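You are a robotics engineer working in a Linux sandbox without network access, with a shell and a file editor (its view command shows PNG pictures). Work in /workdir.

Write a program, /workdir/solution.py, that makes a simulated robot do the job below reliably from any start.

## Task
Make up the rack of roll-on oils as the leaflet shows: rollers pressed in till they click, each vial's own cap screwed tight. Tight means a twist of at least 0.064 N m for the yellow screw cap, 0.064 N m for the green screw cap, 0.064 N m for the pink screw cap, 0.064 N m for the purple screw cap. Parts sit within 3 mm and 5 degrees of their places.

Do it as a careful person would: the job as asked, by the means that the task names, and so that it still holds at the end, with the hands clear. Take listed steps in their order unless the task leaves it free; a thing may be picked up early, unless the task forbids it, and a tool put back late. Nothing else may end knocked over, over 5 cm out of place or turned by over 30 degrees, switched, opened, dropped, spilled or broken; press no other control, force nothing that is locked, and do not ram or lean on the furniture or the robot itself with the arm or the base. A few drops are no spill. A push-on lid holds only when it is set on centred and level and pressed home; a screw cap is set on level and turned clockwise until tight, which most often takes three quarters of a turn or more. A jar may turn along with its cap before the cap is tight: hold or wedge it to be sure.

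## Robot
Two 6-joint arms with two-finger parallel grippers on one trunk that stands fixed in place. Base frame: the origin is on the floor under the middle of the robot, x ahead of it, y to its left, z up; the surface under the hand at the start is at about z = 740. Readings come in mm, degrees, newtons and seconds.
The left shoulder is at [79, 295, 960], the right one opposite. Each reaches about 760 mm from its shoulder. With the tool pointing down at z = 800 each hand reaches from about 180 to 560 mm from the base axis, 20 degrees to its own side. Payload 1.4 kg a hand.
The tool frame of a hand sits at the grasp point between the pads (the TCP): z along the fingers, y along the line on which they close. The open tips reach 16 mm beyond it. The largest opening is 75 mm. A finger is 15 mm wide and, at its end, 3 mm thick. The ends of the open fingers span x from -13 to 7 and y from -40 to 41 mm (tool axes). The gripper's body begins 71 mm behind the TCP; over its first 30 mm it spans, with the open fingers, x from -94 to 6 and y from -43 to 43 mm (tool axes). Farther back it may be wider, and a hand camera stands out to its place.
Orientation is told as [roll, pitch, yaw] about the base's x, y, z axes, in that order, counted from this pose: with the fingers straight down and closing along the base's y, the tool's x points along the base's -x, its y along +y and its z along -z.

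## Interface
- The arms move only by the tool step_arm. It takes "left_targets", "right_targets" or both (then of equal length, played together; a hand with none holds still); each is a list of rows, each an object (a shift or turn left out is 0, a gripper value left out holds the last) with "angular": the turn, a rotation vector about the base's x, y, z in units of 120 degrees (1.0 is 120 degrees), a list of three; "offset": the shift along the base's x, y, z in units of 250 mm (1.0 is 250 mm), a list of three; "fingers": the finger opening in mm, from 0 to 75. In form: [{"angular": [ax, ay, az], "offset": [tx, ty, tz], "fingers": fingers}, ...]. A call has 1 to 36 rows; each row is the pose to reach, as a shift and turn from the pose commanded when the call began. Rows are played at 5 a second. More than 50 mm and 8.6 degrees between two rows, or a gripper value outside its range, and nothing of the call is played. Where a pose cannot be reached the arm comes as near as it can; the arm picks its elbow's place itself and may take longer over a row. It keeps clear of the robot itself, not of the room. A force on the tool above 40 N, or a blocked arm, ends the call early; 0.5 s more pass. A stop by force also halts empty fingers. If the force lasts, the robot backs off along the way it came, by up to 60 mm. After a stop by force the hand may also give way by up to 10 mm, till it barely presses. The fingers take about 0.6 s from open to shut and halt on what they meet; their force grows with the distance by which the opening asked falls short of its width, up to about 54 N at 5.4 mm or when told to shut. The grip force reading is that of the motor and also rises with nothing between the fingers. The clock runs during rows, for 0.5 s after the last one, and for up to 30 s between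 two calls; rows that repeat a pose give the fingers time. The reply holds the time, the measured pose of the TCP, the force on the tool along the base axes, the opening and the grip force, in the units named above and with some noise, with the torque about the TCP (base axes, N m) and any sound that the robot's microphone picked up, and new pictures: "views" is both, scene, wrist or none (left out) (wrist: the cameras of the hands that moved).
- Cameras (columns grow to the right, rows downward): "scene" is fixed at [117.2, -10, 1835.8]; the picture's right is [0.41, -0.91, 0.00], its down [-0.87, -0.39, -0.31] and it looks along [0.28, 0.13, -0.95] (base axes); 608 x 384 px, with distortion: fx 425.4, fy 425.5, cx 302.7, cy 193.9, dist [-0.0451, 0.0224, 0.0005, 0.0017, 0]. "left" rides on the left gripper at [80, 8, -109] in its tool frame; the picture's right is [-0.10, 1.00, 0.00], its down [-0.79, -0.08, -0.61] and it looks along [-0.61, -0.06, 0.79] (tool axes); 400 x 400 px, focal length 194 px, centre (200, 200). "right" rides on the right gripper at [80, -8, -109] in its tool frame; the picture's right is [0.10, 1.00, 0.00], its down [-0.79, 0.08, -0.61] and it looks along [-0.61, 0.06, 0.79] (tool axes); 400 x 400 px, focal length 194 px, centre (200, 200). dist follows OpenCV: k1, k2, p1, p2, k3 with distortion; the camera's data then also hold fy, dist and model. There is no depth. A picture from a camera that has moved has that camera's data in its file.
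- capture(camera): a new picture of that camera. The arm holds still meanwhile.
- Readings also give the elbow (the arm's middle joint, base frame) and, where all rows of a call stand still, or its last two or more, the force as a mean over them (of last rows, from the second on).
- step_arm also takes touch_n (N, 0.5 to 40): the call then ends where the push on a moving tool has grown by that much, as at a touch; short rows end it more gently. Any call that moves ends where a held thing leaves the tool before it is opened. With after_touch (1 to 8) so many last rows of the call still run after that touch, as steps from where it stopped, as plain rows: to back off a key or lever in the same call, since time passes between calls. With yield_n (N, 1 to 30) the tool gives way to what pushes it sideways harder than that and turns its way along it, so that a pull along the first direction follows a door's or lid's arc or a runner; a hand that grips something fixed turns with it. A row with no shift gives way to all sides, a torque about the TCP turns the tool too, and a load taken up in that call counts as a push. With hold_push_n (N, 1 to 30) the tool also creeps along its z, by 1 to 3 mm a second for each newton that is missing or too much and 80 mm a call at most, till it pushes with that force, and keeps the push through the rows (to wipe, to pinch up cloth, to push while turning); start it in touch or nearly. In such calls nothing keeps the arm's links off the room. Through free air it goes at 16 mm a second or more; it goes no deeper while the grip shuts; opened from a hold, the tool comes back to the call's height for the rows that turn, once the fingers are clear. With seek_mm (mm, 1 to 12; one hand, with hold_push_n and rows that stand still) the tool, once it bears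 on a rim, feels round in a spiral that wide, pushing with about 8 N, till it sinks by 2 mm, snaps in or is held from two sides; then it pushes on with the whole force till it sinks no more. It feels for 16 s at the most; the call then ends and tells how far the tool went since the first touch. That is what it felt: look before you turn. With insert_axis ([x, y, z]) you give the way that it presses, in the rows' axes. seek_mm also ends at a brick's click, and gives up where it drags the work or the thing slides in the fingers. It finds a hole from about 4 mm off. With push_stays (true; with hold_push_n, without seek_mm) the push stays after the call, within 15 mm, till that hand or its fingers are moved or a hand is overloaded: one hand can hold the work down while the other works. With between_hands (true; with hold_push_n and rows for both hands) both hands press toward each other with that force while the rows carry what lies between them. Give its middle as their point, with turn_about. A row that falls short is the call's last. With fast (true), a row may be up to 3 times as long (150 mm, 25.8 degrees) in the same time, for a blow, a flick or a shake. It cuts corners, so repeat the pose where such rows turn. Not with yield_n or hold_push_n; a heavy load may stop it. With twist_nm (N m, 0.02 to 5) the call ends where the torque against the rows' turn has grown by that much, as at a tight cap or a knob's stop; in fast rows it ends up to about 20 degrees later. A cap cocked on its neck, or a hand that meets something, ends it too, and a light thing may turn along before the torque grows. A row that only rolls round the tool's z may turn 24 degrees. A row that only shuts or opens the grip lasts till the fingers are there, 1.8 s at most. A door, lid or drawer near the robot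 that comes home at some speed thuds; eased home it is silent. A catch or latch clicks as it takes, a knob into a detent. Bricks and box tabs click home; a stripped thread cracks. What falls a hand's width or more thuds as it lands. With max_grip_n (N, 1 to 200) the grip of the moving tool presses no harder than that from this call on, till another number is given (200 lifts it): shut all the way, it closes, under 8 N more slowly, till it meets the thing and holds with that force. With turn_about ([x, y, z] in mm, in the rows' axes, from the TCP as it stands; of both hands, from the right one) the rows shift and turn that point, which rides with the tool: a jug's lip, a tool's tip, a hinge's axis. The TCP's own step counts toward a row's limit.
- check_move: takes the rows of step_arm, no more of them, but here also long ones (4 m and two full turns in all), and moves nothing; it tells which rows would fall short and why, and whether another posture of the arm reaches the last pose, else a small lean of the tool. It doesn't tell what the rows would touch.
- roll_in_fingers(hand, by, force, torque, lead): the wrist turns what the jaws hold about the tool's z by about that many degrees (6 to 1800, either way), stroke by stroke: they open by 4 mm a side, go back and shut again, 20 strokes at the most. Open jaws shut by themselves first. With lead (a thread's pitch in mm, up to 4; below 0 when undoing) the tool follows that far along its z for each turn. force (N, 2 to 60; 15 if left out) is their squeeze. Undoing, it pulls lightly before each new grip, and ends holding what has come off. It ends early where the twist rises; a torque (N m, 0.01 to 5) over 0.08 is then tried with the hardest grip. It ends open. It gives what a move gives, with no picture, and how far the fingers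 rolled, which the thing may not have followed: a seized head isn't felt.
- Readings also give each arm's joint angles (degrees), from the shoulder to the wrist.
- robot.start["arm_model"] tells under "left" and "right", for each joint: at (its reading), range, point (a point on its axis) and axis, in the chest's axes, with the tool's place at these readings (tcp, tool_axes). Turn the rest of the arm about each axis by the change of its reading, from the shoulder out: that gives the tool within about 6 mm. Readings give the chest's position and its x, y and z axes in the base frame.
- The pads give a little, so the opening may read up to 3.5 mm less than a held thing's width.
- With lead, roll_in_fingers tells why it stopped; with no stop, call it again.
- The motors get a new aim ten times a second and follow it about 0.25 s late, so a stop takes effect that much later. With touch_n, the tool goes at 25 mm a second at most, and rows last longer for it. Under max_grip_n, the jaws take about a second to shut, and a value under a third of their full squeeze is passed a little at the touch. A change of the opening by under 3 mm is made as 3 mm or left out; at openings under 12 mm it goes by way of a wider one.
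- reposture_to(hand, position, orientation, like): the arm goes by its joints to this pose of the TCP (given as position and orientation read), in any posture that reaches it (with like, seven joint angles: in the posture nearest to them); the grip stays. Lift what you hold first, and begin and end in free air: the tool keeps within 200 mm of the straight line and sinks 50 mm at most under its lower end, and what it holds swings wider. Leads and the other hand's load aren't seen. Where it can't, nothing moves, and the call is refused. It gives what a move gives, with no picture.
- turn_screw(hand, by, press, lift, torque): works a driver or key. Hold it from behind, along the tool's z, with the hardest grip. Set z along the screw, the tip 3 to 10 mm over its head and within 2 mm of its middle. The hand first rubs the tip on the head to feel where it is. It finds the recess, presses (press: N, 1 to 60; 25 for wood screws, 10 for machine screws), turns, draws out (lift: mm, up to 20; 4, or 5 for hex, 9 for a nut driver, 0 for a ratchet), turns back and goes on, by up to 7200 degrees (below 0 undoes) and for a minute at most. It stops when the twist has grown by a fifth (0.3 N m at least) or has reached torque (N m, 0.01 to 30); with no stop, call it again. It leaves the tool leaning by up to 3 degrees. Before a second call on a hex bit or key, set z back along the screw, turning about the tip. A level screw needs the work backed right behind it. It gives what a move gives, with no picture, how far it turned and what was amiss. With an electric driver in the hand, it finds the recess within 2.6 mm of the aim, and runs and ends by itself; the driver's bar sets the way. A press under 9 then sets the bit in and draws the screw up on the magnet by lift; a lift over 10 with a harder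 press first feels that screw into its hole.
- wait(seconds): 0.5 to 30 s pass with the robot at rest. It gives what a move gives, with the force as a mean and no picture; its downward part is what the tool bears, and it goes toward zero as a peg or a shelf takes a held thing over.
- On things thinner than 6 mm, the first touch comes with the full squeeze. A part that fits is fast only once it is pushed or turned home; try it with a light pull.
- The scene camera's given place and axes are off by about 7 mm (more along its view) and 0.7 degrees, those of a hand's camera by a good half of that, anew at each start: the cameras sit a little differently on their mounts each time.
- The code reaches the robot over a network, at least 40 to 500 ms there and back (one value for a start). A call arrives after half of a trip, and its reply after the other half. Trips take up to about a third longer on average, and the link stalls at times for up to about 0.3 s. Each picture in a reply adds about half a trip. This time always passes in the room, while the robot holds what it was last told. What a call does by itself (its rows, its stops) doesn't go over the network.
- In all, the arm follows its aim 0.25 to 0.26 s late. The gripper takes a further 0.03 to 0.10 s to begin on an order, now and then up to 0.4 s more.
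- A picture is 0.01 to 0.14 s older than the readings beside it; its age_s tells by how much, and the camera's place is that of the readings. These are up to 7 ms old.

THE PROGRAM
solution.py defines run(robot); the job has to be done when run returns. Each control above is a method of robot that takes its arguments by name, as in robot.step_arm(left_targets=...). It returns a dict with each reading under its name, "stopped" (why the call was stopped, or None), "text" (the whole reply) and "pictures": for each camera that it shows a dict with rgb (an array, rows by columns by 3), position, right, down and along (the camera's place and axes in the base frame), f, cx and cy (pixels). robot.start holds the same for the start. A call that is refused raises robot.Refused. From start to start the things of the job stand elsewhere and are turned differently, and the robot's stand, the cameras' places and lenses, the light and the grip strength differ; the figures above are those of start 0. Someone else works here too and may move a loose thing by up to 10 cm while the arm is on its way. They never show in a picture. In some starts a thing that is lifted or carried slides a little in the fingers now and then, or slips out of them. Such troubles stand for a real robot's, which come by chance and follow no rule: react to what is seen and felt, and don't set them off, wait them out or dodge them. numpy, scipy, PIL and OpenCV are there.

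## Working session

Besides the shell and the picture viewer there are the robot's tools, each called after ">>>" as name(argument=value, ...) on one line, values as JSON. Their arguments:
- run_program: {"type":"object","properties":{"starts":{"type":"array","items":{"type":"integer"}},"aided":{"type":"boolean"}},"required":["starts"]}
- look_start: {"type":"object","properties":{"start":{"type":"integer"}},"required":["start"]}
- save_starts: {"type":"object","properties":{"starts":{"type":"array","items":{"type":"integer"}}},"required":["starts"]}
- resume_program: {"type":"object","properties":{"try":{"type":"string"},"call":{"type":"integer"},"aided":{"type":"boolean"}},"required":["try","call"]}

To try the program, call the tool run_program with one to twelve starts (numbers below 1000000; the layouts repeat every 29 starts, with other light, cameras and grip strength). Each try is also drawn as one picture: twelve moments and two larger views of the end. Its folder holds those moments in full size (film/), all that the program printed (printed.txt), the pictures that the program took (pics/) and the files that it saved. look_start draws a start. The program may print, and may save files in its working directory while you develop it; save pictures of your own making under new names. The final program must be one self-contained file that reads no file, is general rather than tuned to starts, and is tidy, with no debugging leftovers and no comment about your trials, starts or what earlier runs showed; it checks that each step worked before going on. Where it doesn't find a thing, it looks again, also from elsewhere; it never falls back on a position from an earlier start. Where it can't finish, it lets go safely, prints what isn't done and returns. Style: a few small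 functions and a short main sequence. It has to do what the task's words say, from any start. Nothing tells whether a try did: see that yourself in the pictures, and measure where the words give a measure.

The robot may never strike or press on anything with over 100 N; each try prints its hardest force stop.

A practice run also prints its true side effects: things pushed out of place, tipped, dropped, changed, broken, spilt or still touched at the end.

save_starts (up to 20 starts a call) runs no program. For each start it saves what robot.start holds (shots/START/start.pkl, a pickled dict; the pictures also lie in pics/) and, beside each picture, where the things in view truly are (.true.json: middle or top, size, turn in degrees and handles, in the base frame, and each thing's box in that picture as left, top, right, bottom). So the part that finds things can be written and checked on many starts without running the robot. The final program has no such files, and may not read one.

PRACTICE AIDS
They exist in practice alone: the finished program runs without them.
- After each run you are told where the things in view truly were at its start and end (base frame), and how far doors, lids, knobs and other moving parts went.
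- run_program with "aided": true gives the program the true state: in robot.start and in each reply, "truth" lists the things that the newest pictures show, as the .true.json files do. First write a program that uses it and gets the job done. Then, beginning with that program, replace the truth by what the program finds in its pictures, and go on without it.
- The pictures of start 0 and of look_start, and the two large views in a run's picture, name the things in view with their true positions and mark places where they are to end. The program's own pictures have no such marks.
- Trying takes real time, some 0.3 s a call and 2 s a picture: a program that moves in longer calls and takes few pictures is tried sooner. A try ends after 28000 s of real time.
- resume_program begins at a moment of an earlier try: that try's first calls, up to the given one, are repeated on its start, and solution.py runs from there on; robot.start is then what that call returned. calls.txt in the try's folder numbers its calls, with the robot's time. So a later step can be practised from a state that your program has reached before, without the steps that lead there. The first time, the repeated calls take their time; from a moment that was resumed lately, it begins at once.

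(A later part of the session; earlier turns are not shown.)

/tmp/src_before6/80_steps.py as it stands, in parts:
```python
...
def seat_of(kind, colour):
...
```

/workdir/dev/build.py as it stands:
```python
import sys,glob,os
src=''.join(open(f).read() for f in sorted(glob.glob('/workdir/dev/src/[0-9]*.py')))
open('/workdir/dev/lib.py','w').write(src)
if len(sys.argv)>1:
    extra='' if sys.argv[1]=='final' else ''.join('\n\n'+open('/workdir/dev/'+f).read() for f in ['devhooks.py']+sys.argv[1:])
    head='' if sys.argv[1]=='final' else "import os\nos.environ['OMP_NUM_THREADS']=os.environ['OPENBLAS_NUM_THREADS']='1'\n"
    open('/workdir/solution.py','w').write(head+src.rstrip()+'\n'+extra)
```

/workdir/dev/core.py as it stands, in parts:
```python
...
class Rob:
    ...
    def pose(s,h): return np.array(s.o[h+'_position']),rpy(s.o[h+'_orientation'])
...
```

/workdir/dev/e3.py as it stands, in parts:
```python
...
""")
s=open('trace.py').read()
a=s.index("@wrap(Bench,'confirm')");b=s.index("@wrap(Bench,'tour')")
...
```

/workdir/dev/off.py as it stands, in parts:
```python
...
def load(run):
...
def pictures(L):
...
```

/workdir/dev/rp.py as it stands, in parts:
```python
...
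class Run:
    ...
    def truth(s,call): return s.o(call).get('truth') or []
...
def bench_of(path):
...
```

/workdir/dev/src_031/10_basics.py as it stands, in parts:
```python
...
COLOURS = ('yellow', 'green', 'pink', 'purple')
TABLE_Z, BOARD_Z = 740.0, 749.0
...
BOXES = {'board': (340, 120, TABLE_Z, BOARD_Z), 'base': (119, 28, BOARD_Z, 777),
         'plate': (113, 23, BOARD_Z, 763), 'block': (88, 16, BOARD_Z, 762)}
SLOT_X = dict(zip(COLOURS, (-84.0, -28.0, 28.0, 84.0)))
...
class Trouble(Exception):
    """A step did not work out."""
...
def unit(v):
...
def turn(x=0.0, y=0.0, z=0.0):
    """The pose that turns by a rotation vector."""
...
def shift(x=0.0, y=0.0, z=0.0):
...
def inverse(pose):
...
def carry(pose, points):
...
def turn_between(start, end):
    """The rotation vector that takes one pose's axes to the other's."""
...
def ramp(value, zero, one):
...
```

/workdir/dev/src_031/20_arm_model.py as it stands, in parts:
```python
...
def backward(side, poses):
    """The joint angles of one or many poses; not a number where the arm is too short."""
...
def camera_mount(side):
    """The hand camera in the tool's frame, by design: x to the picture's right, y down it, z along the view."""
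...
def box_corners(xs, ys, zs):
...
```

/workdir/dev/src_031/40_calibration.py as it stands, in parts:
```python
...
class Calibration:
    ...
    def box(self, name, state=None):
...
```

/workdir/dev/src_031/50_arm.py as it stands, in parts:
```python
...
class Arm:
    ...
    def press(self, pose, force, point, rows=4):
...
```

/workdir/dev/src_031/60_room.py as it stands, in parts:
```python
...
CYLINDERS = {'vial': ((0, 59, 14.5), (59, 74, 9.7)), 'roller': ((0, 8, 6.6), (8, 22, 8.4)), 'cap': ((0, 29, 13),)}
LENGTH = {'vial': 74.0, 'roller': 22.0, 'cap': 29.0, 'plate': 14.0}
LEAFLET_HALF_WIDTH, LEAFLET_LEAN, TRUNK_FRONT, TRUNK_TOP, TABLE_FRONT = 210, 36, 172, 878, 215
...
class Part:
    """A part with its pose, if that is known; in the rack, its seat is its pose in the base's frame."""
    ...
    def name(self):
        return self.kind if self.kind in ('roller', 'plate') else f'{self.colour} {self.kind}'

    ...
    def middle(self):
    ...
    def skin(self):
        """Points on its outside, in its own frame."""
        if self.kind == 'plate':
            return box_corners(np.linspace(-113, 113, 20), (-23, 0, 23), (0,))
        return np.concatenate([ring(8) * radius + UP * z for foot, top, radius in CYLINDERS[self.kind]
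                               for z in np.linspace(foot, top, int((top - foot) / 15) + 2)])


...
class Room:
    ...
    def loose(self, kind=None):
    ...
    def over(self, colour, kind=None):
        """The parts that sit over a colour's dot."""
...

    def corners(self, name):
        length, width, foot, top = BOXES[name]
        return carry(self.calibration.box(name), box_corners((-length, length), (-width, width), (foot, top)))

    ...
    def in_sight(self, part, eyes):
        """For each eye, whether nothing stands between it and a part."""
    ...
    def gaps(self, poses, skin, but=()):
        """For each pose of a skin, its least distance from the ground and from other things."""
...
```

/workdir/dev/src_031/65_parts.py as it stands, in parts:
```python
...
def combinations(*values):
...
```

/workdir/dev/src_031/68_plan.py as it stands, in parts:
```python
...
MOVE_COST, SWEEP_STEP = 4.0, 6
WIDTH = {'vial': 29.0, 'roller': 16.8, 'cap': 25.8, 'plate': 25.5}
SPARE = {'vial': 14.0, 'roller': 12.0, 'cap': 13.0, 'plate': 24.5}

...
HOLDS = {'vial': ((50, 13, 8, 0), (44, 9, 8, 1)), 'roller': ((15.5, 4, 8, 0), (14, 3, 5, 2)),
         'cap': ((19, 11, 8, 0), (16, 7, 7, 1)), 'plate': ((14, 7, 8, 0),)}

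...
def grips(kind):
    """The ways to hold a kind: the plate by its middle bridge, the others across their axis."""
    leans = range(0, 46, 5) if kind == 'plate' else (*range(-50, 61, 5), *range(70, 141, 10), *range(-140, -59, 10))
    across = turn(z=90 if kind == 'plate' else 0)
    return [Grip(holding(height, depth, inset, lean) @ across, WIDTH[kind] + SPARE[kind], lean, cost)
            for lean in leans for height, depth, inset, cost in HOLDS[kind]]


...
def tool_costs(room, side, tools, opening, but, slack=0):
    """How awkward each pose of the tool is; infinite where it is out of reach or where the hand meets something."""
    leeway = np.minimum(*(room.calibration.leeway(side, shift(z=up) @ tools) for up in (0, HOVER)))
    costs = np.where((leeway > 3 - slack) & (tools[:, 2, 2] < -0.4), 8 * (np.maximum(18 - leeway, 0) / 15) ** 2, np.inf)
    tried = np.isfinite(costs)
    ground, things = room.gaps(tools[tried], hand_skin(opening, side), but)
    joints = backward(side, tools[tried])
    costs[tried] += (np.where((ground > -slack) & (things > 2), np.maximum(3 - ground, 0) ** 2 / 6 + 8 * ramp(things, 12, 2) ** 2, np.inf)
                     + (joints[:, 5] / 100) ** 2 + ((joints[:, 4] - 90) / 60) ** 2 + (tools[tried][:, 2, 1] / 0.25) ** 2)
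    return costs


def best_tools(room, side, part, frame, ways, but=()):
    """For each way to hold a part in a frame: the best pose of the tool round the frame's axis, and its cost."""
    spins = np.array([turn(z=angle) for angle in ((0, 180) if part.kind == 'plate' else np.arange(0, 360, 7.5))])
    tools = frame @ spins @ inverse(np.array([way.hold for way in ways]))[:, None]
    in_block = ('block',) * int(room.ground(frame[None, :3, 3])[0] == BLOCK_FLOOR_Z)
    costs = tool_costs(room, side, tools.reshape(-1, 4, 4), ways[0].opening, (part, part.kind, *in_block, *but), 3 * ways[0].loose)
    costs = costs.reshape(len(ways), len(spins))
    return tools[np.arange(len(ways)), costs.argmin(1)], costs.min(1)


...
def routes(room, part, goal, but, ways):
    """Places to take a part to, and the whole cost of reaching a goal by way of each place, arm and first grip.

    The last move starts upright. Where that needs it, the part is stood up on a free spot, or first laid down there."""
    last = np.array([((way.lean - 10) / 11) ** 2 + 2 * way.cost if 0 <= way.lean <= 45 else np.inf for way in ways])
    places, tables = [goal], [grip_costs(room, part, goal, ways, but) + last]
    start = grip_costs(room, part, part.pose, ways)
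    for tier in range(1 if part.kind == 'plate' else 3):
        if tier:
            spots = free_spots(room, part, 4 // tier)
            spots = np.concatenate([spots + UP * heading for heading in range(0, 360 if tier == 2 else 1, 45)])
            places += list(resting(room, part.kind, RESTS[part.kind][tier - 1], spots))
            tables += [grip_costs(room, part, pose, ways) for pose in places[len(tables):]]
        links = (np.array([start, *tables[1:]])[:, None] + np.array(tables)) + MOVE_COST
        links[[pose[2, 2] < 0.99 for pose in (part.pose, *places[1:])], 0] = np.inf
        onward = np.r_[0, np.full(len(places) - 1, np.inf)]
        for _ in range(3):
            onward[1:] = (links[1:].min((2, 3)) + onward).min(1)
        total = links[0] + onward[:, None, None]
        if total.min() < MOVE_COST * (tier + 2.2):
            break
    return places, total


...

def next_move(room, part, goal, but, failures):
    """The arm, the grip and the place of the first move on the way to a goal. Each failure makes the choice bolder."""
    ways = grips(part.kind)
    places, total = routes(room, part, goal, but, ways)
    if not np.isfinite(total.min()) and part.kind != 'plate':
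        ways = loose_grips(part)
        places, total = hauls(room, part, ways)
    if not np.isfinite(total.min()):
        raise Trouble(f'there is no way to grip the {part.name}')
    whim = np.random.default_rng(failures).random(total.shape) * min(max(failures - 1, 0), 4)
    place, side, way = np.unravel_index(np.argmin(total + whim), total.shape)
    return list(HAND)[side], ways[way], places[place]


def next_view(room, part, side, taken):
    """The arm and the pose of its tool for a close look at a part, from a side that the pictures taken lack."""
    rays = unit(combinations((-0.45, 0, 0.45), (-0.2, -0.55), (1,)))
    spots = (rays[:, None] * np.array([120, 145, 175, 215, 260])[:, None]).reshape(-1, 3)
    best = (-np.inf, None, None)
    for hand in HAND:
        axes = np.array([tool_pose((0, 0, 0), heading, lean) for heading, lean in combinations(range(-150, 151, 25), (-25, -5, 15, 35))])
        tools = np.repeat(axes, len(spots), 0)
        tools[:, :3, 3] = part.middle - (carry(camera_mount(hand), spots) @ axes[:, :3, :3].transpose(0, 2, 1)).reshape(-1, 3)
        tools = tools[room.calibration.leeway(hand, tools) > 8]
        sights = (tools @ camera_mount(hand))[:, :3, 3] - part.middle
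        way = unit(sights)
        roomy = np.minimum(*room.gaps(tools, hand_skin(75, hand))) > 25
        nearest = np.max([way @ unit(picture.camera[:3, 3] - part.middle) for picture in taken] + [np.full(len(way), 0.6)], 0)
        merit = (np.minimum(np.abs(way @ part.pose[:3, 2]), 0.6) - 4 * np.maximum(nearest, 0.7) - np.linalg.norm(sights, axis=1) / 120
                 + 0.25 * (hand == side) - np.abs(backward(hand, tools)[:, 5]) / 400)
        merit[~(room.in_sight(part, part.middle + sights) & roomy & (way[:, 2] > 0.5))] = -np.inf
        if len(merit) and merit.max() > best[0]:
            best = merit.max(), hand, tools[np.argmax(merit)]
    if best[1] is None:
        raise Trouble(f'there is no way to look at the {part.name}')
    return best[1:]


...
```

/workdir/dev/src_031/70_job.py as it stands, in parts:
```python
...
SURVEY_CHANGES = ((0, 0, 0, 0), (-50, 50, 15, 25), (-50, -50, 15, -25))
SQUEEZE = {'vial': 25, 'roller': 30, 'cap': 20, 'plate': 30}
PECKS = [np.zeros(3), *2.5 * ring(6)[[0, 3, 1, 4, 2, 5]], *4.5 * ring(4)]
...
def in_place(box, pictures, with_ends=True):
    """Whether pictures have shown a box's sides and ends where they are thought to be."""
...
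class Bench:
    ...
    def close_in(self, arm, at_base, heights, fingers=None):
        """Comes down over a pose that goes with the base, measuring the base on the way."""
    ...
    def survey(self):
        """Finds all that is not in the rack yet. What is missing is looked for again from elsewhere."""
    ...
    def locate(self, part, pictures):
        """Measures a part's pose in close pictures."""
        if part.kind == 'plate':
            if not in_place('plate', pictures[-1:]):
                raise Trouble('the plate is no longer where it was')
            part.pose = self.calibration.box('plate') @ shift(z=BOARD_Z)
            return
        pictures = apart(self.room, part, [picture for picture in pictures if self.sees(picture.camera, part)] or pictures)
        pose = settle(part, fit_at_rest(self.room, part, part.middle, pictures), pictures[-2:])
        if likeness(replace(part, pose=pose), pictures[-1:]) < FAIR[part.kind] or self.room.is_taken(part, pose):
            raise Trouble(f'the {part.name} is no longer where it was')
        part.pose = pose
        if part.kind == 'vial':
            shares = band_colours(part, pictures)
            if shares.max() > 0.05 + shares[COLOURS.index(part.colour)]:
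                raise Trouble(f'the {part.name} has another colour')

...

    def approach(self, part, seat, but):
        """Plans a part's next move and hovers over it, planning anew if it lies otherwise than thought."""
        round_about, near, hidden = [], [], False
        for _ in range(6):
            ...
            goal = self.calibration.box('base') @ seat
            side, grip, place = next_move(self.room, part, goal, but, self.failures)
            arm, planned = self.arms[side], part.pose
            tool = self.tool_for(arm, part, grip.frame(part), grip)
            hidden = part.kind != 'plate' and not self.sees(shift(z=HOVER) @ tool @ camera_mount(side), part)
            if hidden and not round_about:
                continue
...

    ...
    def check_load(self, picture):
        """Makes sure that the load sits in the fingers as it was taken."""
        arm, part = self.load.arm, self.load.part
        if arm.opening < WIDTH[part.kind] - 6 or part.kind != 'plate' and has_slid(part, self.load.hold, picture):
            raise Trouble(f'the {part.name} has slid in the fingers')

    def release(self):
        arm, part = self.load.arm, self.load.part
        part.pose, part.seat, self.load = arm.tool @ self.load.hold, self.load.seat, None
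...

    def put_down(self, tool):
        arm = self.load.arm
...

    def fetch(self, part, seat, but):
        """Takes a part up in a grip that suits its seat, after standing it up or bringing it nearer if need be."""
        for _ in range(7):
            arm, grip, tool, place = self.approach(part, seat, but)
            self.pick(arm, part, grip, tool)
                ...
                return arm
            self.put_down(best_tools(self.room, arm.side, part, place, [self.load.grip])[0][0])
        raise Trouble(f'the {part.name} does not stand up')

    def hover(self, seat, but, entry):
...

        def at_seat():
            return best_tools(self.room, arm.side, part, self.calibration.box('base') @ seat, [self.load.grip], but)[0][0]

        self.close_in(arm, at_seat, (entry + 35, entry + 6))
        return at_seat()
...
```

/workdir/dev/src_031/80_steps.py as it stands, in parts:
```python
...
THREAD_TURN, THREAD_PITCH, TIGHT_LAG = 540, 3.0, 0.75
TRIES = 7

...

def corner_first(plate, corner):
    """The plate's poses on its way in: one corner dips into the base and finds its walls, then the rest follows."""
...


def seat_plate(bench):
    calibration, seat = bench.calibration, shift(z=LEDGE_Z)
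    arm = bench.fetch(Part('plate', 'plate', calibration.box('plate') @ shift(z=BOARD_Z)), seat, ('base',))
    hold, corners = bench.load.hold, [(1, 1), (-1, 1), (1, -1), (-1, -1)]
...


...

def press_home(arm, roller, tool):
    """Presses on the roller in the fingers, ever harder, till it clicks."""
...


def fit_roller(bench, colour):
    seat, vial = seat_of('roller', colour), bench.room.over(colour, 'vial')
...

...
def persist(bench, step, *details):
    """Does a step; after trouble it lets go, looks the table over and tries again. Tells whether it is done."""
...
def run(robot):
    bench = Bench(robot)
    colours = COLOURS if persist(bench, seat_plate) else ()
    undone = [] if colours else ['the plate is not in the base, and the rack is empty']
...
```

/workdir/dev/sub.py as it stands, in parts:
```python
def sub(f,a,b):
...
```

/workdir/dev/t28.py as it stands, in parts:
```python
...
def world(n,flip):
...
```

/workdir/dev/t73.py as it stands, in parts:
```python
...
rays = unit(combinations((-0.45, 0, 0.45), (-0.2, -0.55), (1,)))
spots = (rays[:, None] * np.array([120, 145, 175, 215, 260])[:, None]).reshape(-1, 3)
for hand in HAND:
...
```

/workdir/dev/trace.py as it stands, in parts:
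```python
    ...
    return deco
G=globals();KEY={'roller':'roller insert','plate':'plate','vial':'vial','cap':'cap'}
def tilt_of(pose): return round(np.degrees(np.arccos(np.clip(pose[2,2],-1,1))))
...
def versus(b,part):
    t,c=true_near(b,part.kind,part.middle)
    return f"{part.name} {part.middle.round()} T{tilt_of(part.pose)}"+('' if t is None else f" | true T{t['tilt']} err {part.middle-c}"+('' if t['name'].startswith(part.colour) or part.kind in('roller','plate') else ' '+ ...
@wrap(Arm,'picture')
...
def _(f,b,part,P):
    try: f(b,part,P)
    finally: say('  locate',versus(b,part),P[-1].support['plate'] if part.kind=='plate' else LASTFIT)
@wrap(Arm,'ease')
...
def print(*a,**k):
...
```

```bash
cd /workdir/dev; cat > e4.py <<'EOF'
from sub import sub
sub('60_',"'cap': 29.0, 'plate': 14.0}","'cap': 29.0, 'plate': 14.0, 'base': 28.0}")
sub('60_',"return self.kind if self.kind in ('roller', 'plate') else f'{self.colour} {self.kind}'","return f'{self.colour} {self.kind}' if self.colour in COLOURS else self.kind")
sub('60_',"""        if self.kind == 'plate':
            return box_corners(np.linspace(-113, 113, 20), (-23, 0, 23), (0,))
""","""        if self.kind in BOXES:
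            length, width = BOXES[self.kind][:2]
            return box_corners(np.linspace(-length, length, 20), (-width, 0, width), (0,))
""")
sub('60_',"""    def corners(self, name):""","""    def box_part(self, name):
        return Part(name, 'brown', self.calibration.box(name) @ shift(z=BOARD_Z))

    def footing(self, bases):
        \"\"\"For each pose of the base: how far inside the board's rim its outermost dot lies.\"\"\"
        dots = (inverse(self.calibration.box('board')) @ bases)[..., :2, :] @ np.array([(x, 0, 0, 1) for x in SLOT_X.values()]).T
        return (np.reshape(BOXES['board'][:2], (2, 1)) - np.abs(dots)).min((-1, -2))

    def corners(self, name):""")
sub('68_',"'cap': 25.8, 'plate': 25.5}","'cap': 25.8, 'plate': 25.5, 'base': 56.0}")
sub('68_',"'cap': 13.0, 'plate': 24.5}","'cap': 13.0, 'plate': 24.5, 'base': 19.0}")
sub('68_',"'plate': ((14, 7, 8, 0),)}","'plate': ((14, 7, 8, 0),), 'base': ((20, 9, 8, 0),)}")
sub('68_',"""the plate by its middle bridge, the others across their axis.\"\"\"
    leans = range(0, 46, 5) if kind == 'plate' else""","""the plate by its middle bridge, the others across their middle.\"\"\"
    leans = range(0, 46, 5) if kind in BOXES else""")
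sub('68_',"((0, 180) if part.kind == 'plate' else","((0, 180) if part.kind in BOXES else")
sub('68_',"range(1 if part.kind == 'plate' else 3)","range(1 if part.kind in BOXES else 3)")
sub('68_',"and part.kind != 'plate':","and part.kind not in BOXES:")
sub('68_',"""np.where((ground > -slack) & (things > 2), np.maximum(3 - ground, 0) ** 2 / 6 + 8 * ramp(things, 12, 2) ** 2, np.inf)
""","""np.where((ground > -max(slack, 1.5)) & (things > 2), 10 * ramp(ground, 3, -3) ** 2.5 + 8 * ramp(things, 12, 2) ** 2, np.inf)
""")
sub('68_',"""        onward = np.r_[0,""","""        links[0, 1:][[np.abs((place - part.pose)[:3, 2:] * (60, 1)).max() < 20 for place in places[1:]]] = np.inf
        onward = np.r_[0,""")
sub('68_',"np.array([120, 145, 175, 215, 260])","np.array([120, 145, 175, 215, 260, 320])")
sub('68_',"""                 + 0.25 * (hand == side) - np.abs(backward(hand, tools)[:, 5]) / 400)
        merit[~(room.in_sight(part, part.middle + sights) & roomy & (way[:, 2] > 0.5))] = -np.inf""","""                 + 0.25 * (hand == side) - np.abs(backward(hand, tools)[:, 5]) / 400 - 20 * np.maximum(0.5 - way[:, 2], 0))
        merit[~(room.in_sight(part, part.middle + sights) & roomy)] = -np.inf""")
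sub('70_',"'cap': 20, 'plate': 30}","'cap': 20, 'plate': 30, 'base': 25}")
sub('70_',"""        if part.kind == 'plate':
            if not in_place('plate', pictures[-1:]):
                raise Trouble('the plate is no longer where it was')
            part.pose = self.calibration.box('plate') @ shift(z=BOARD_Z)
""","""        if part.kind in BOXES:
            if not in_place(part.kind, pictures[-1:], part.kind == 'plate'):
                raise Trouble(f'the {part.name} is no longer where it was')
            part.pose = self.room.box_part(part.kind).pose
""")
sub('70_',"hidden = part.kind != 'plate' and","hidden = part.kind not in BOXES and")
sub('70_',"or part.kind != 'plate' and has_slid","or part.kind not in BOXES and has_slid")
sub('70_',"def approach(self, part, seat, but):","def approach(self, part, seat, but, boldness):")
sub('70_',"next_move(self.room, part, goal, but, self.failures)","next_move(self.room, part, goal, but, boldness)")
sub('70_',"""        for _ in range(7):
            arm, grip, tool, place = self.approach(part, seat, but)""","""        for count in range(7):
            arm, grip, tool, place = self.approach(part, seat, but, max(self.failures + count // 2 - 1, 0))""")
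sub('68_',"def next_move(room, part, goal, but, failures):","def next_move(room, part, goal, but, boldness):")
sub('68_',"Each failure makes the choice bolder.","Boldness lets costlier ones have a turn.")
sub('68_',"np.random.default_rng(failures).random(total.shape) * min(max(failures - 1, 0), 4)","np.random.default_rng(boldness).random(total.shape) * min(boldness, 4)")
sub('70_',"""    def put_down(self, tool):""","""    def tool_at(self, place, but=()):
        \"\"\"The tool's pose that has the load at a place.\"\"\"
        return best_tools(self.room, self.load.arm.side, self.load.part, place, [self.load.grip], but)[0][0]

    def put_down(self, tool):""")
sub('70_',"self.put_down(best_tools(self.room, arm.side, part, place, [self.load.grip])[0][0])","self.put_down(self.tool_at(place))")
sub('70_',"""        arm, part = self.load.arm, self.load.part

        def at_seat():
            return best_tools(self.room, arm.side, part, self.calibration.box('base') @ seat, [self.load.grip], but)[0][0]

        self.close_in(arm, at_seat,""","""        def at_seat():
            return self.tool_at(self.calibration.box('base') @ seat, but)

        self.close_in(self.load.arm, at_seat,""")
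sub('80_',"def corner_first(",'''def steady_base(bench):
    """Sets the base farther onto the board if it juts out so far that a press on a vial would tip it."""
    room, base = bench.room, bench.room.box_part('base')
    if room.footing(base.pose) > FOOTING:
        return
    moves = combinations(range(-40, 41, 5), range(-40, 41, 5), range(-15, 16, 5))
    places = np.array([shift(x, y) @ base.pose @ turn(z=angle) for x, y, angle in moves])
    costs = (np.linalg.norm(moves * (1, 1, 2), axis=1) + 9 * np.maximum(FOOTING + 12 - room.footing(places), 0)
             + 9 * np.maximum(20 - room.gaps(places, base.skin(), ('base',))[1], 0))
    place = places[np.argmin(costs)]
    bench.fetch(base, inverse(bench.calibration.box('base')) @ place, ())
    bench.put_down(bench.tool_at(place))
    bench.survey()
    if room.footing(room.box_part('base').pose) <= FOOTING:
        raise Trouble('the base still juts out over the board')


def corner_first(''')
sub('80_',"TRIES = 7","FOOTING, TRIES = 18, 7")
sub('80_',"bench.fetch(Part('plate', 'plate', calibration.box('plate') @ shift(z=BOARD_Z)), seat, ('base',))","bench.fetch(bench.room.box_part('plate'), seat, ('base',))")
sub('80_',"""    colours = COLOURS if persist""","""    persist(bench, steady_base)
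    colours = COLOURS if persist""")
s=open('src/80_steps.py').read()
a=s.index('def press_home');b=s.index('def fit_roller')
open('src/80_steps.py','w').write(s[:a]+'''def has_clicked(heard):
    """Whether the sounds tell that a roller went home and did not pop out again."""
    return max(heard.rfind('snap'), heard.rfind('click')) > heard.rfind('pop')


def press_home(arm, roller, tool):
    """Presses on the roller in the fingers, ever harder, till it clicks; then eases off without pulling at it."""
    point, arm.heard, home = carry(inverse(tool), roller.pose[:3, 3]), '', shift(z=-1) @ tool
    try:
        for force in (8, 15, 21, 26):
            already = has_clicked(arm.heard)
            arm.press(home, force, point)
            if already:
                break
        arm.press(home, 3.5, point, 6)
    finally:
        roller.clicked = has_clicked(arm.heard)


'''+s[b:])
sub('trace.py',"KEY={'roller'","KEY={'base':'bamboo','roller'")
sub('trace.py',"P[-1].support['plate'] if part.kind=='plate' else","P[-1].support[part.kind] if part.kind in BOXES else")
sub('trace.py',"or part.kind in('roller','plate')","or part.kind in('roller','plate','base')")
EOF
python3 e4.py; python3 build.py trace.py; cat > t75.py <<'EOF'
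from rp import *
np.set_printoptions(precision=1,suppress=True,linewidth=200)
b=bench_of('../runs/031_start32/'+[f for f in os.listdir('../runs/031_start32') if 'fit_rollerpurple' in f][0]);room=b.room
part=room.loose('roller')[0]
class P:pass
T=[]
for k in range(3):
    side,tool=next_view(room,part,1,T);p=P();p.camera=tool@camera_mount(side);T.append(p);d=p.camera[:3,3]-part.middle;print(side,tool[:3,3],np.linalg.norm(d),unit(d)*10)
g=b.calibration.box('base')@seat_of('roller','purple');side,w,pl=next_move(room,part,g,room.over('purple'),0);print(side,w.lean,w.loose,pl[:3,2:].T)
b=bench_of('../runs/031_start56/cp_131_fit_rolleryellow.pkl');c=b.calibration
R=Run('031_start56');goal=c.box('base')@seat_of('roller','yellow')
for call in (143,164,185,206,227,250,333):
    r=R.room(call);b.room.parts=r.parts;room=b.room
    part=min([p for p in room.loose('roller')],key=lambda p:p.middle[0]);side,w,pl=next_move(room,part,goal,room.over('yellow'),0);print(call,side,w.lean,w.loose,pl[:3,2:].T.ravel())
from t28 import world
c,room=world(6,0)
class B:
    def fetch(s,base,seat,but):
        print(base.pose[:3,3],seat[:3,3],turn_between(np.eye(4),seat),room.footing(c.box('base')@seat));side,w,pl=next_move(room,base,c.box('base')@seat,but,0);print(side,w.lean,best_tools(room,side,base,base.pose,[w]),best_tools(room,side,base,pl,[w])[1]);raise SystemExit
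b=B();b.room=room;b.calibration=c;steady_base(b)
EOF
python3 t75.py
```

```text
1 [611.6  68.1 830.1] 259.999999999475 [-5.3  7.   4.8]
1 [573.5  -7.  830.1] 259.99999999947505 [-8.8  0.4  4.8]
-1 [611.6 -88.7 830.1] 259.999999999475 [-5.3 -7.   4.8]
1 51.25 True [[   0.     0.     1. ]
 [ 320.  -100.   749.2]]
143 -1 90 False [  0.7   0.7   0.  312.2  -7.8 748.4]
164 1 55 False [   0.    0.    1.  320. -100.  740.]
185 1 55 False [   0.    0.    1.  320. -100.  740.]
206 1 55 False [   0.    0.    1.  320. -100.  740.]
227 1 55 False [   0.    0.    1.  320. -100.  740.]
250 1 55 False [   0.    0.    1.  320. -100.  740.]
333 1 55 False [   0.    0.    1.  320. -100.  740.]
[395.  86. 749.] [ -7.3 -29.1 749. ] [  0.   0. -10.] 34.14045620549348
1 10 (array([[[ -0.2,   1. ,   0. , 394.4],
        [  1. ,   0.2,  -0.2,  88.3],
        [ -0.2,   0. ,  -1. , 776.6],
        [  0. ,   0. ,   0. ,   1. ]]]), array([0.2])) [0.3]
```

```bash
cd /workdir/dev; sed -n 378,381p ../runs/031_start40/calls.txt | cut -c1-250; ls ../runs/031_start40 | grep -v cp_; cat t65.py; python3 - <<'EOF'
from rp import *
R=Run('031_start40');c=sorted(R.N)[-3];print([t for t in R.truth(c) if 'cap' in t['name'] or 'insert' in t['name']][:2])
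EOF
```

```text
378 926.0 s step_arm
379 928.4 s step_arm
380 931.2 s step_arm
381 932.8 s step_arm
calls.txt
film
film.png
log.pkl
pics
printed.txt
solution.py
trace.txt
from rp import *
import re
for d in sorted(glob.glob('../runs/'+sys.argv[1]+'_start*')):
    R=Run(os.path.basename(d));out=[]
    L=[(int(l.split()[0]),re.search(r'seated (\w+) cap',l)[1]) for l in open(d+'/trace.txt') if re.search(r'seated \w+ cap',l)]
    for col in COLOURS:
        C=[c for c,k in L if k==col]
        if len(C)<2: continue
        def rel(calls):
            for c in calls:
                if c not in R.N: continue
                T=R.truth(c);a=[t for t in T if t['name']==col+' screw cap'];b=[t for t in T if t['name']==col+' oil vial']
                if a and b: return a[0]['yaw']-b[0]['yaw'],a[0]['centre'][2]
        a,b=rel(range(C[0],C[0]+6)),rel(range(C[-1],C[-1]+90))
        out.append(None if a is None or b is None else (round((a[0]-b[0])%360+360,1),round(a[1]-b[1],1)))
    print(d[-2:],out)
[{'name': 'roller insert', 'centre': [444.0, 47.0, 832.0], 'size': [17.0, 17.0, 22.0], 'yaw': 39.0, 'tilt': 0, 'foot_top_z': [821.0, 844.0]}, {'name': 'yellow screw cap', 'centre': [448.0, 215.0, 833.0], 'size': [26.0, 26.0, 29.0], 'yaw': 32.0, 'tilt': 0, 'foot_top_z': [818.0, 847.0]}]
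```

```bash
cd /workdir/dev; cat > audit.py <<'EOF'
from rp import *
import re
for d in sorted(glob.glob('../runs/'+sys.argv[1]+'_start*')):
    if not os.path.exists(d+'/log.pkl'): continue
    R=Run(os.path.basename(d));out=[];lines=open(d+'/trace.txt').read().splitlines()
    L=[(int(l.split()[0]),re.search(r'seated (\w+) cap',l)[1]) for l in lines if re.search(r'seated \w+ cap',l)]
    first=[int(l.split()[0]) for l in lines if 'STEP screw_cap' in l];Z={}
    for c in sorted(R.N):
        if first and first[0]<=c<=first[0]+20:
            for t in R.truth(c):
                if 'insert' in t['name'] and t['centre'][2]>800: Z.setdefault(round(t['centre'][1]/28),t['centre'][2])
    for col in COLOURS:
        C=[c for c,k in L if k==col]
        if len(C)<2: continue
        def rel(calls):
            for c in calls:
                if c not in R.N: continue
                T=R.truth(c);a=[t for t in T if t['name']==col+' screw cap'];b=[t for t in T if t['name']==col+' oil vial']
                if a and b: return a[0]['yaw']-b[0]['yaw'],a[0]['centre'][2]
        a,b=rel(range(C[0],C[0]+6)),rel(range(C[-1],C[-1]+90))
        out.append(None if a is None or b is None else (round((a[0]-b[0])%360+360),round(a[1]-b[1])))
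    print(d.split('start')[1],out,[int(z) for z in Z.values()])
EOF
python3 audit.py 027; python3 audit.py 031
```

```text
35 [] []
37 [(540, 4), (539, 4), (540, 4), (541, 4)] [832, 832, 832, 832]
38 [(540, 4), (540, 4), (540, 4), (540, 4)] [832, 832, 832, 832]
39 [(540, 4), (541, 4), (539, 4), (539, 4)] [832, 832, 832, 832]
40 [] []
41 [(540, 4), (540, 4), (540, 4), (541, 4)] [832, 832, 832, 832]
42 [(540, 4), (540, 4), (541, 4), (541, 4)] [832, 832, 832, 832]
43 [(540, 4), (540, 4), (540, 4), (540, 4)] [832, 832, 832, 832]
44 [(540, 4), (540, 4), (540, 4), (540, 4)] [832, 832, 832, 832]
45 [(540, 4), (540, 4), (541, 4), (541, 4)] [832, 832, 832, 832]
46 [(541, 4), (540, 4), (541, 4), (540, 4)] [832, 832, 832, 832]
47 [(540, 4), (541, 4), (540, 4), (541, 4)] [832, 832, 832, 832]
19 [(540, 4), (540, 4), (540, 4), (540, 4)] [832, 832, 832, 832]
20 [(541, 4), (540, 4), (539, 4), (540, 4)] [832, 832, 832, 832]
21 [(540, 4), (540, 4), (541, 4), (540, 4)] [832, 832, 832, 832]
23 [(541, 4), (540, 4), (540, 4), (540, 4)] [832, 832, 832, 832]
25 [(540, 4), (540, 4), (540, 4), (540, 4)] [832, 832, 832, 832]
26 [(541, 4), (539, 4), (540, 4), (539, 4)] [832, 832, 832, 832]
30 [(541, 4), (540, 4), (540, 4), (539, 4)] [832, 832, 832, 832]
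32 [] []
33 [(540, 4), (541, 4), (540, 4), (540, 4)] [832, 832, 832, 832]
35 [] []
40 [(540, 4), (540, 4), (540, 4), (540, 4)] [832, 832, 834, 832]
56 [(539, 4), (540, 4), (540, 4), (541, 4)] [832, 832, 832, 832]
```

```bash
cd /workdir/dev; python3 build.py trace.py; rm -rf src_032; cp -r src src_032
```

```text
(no output)
```

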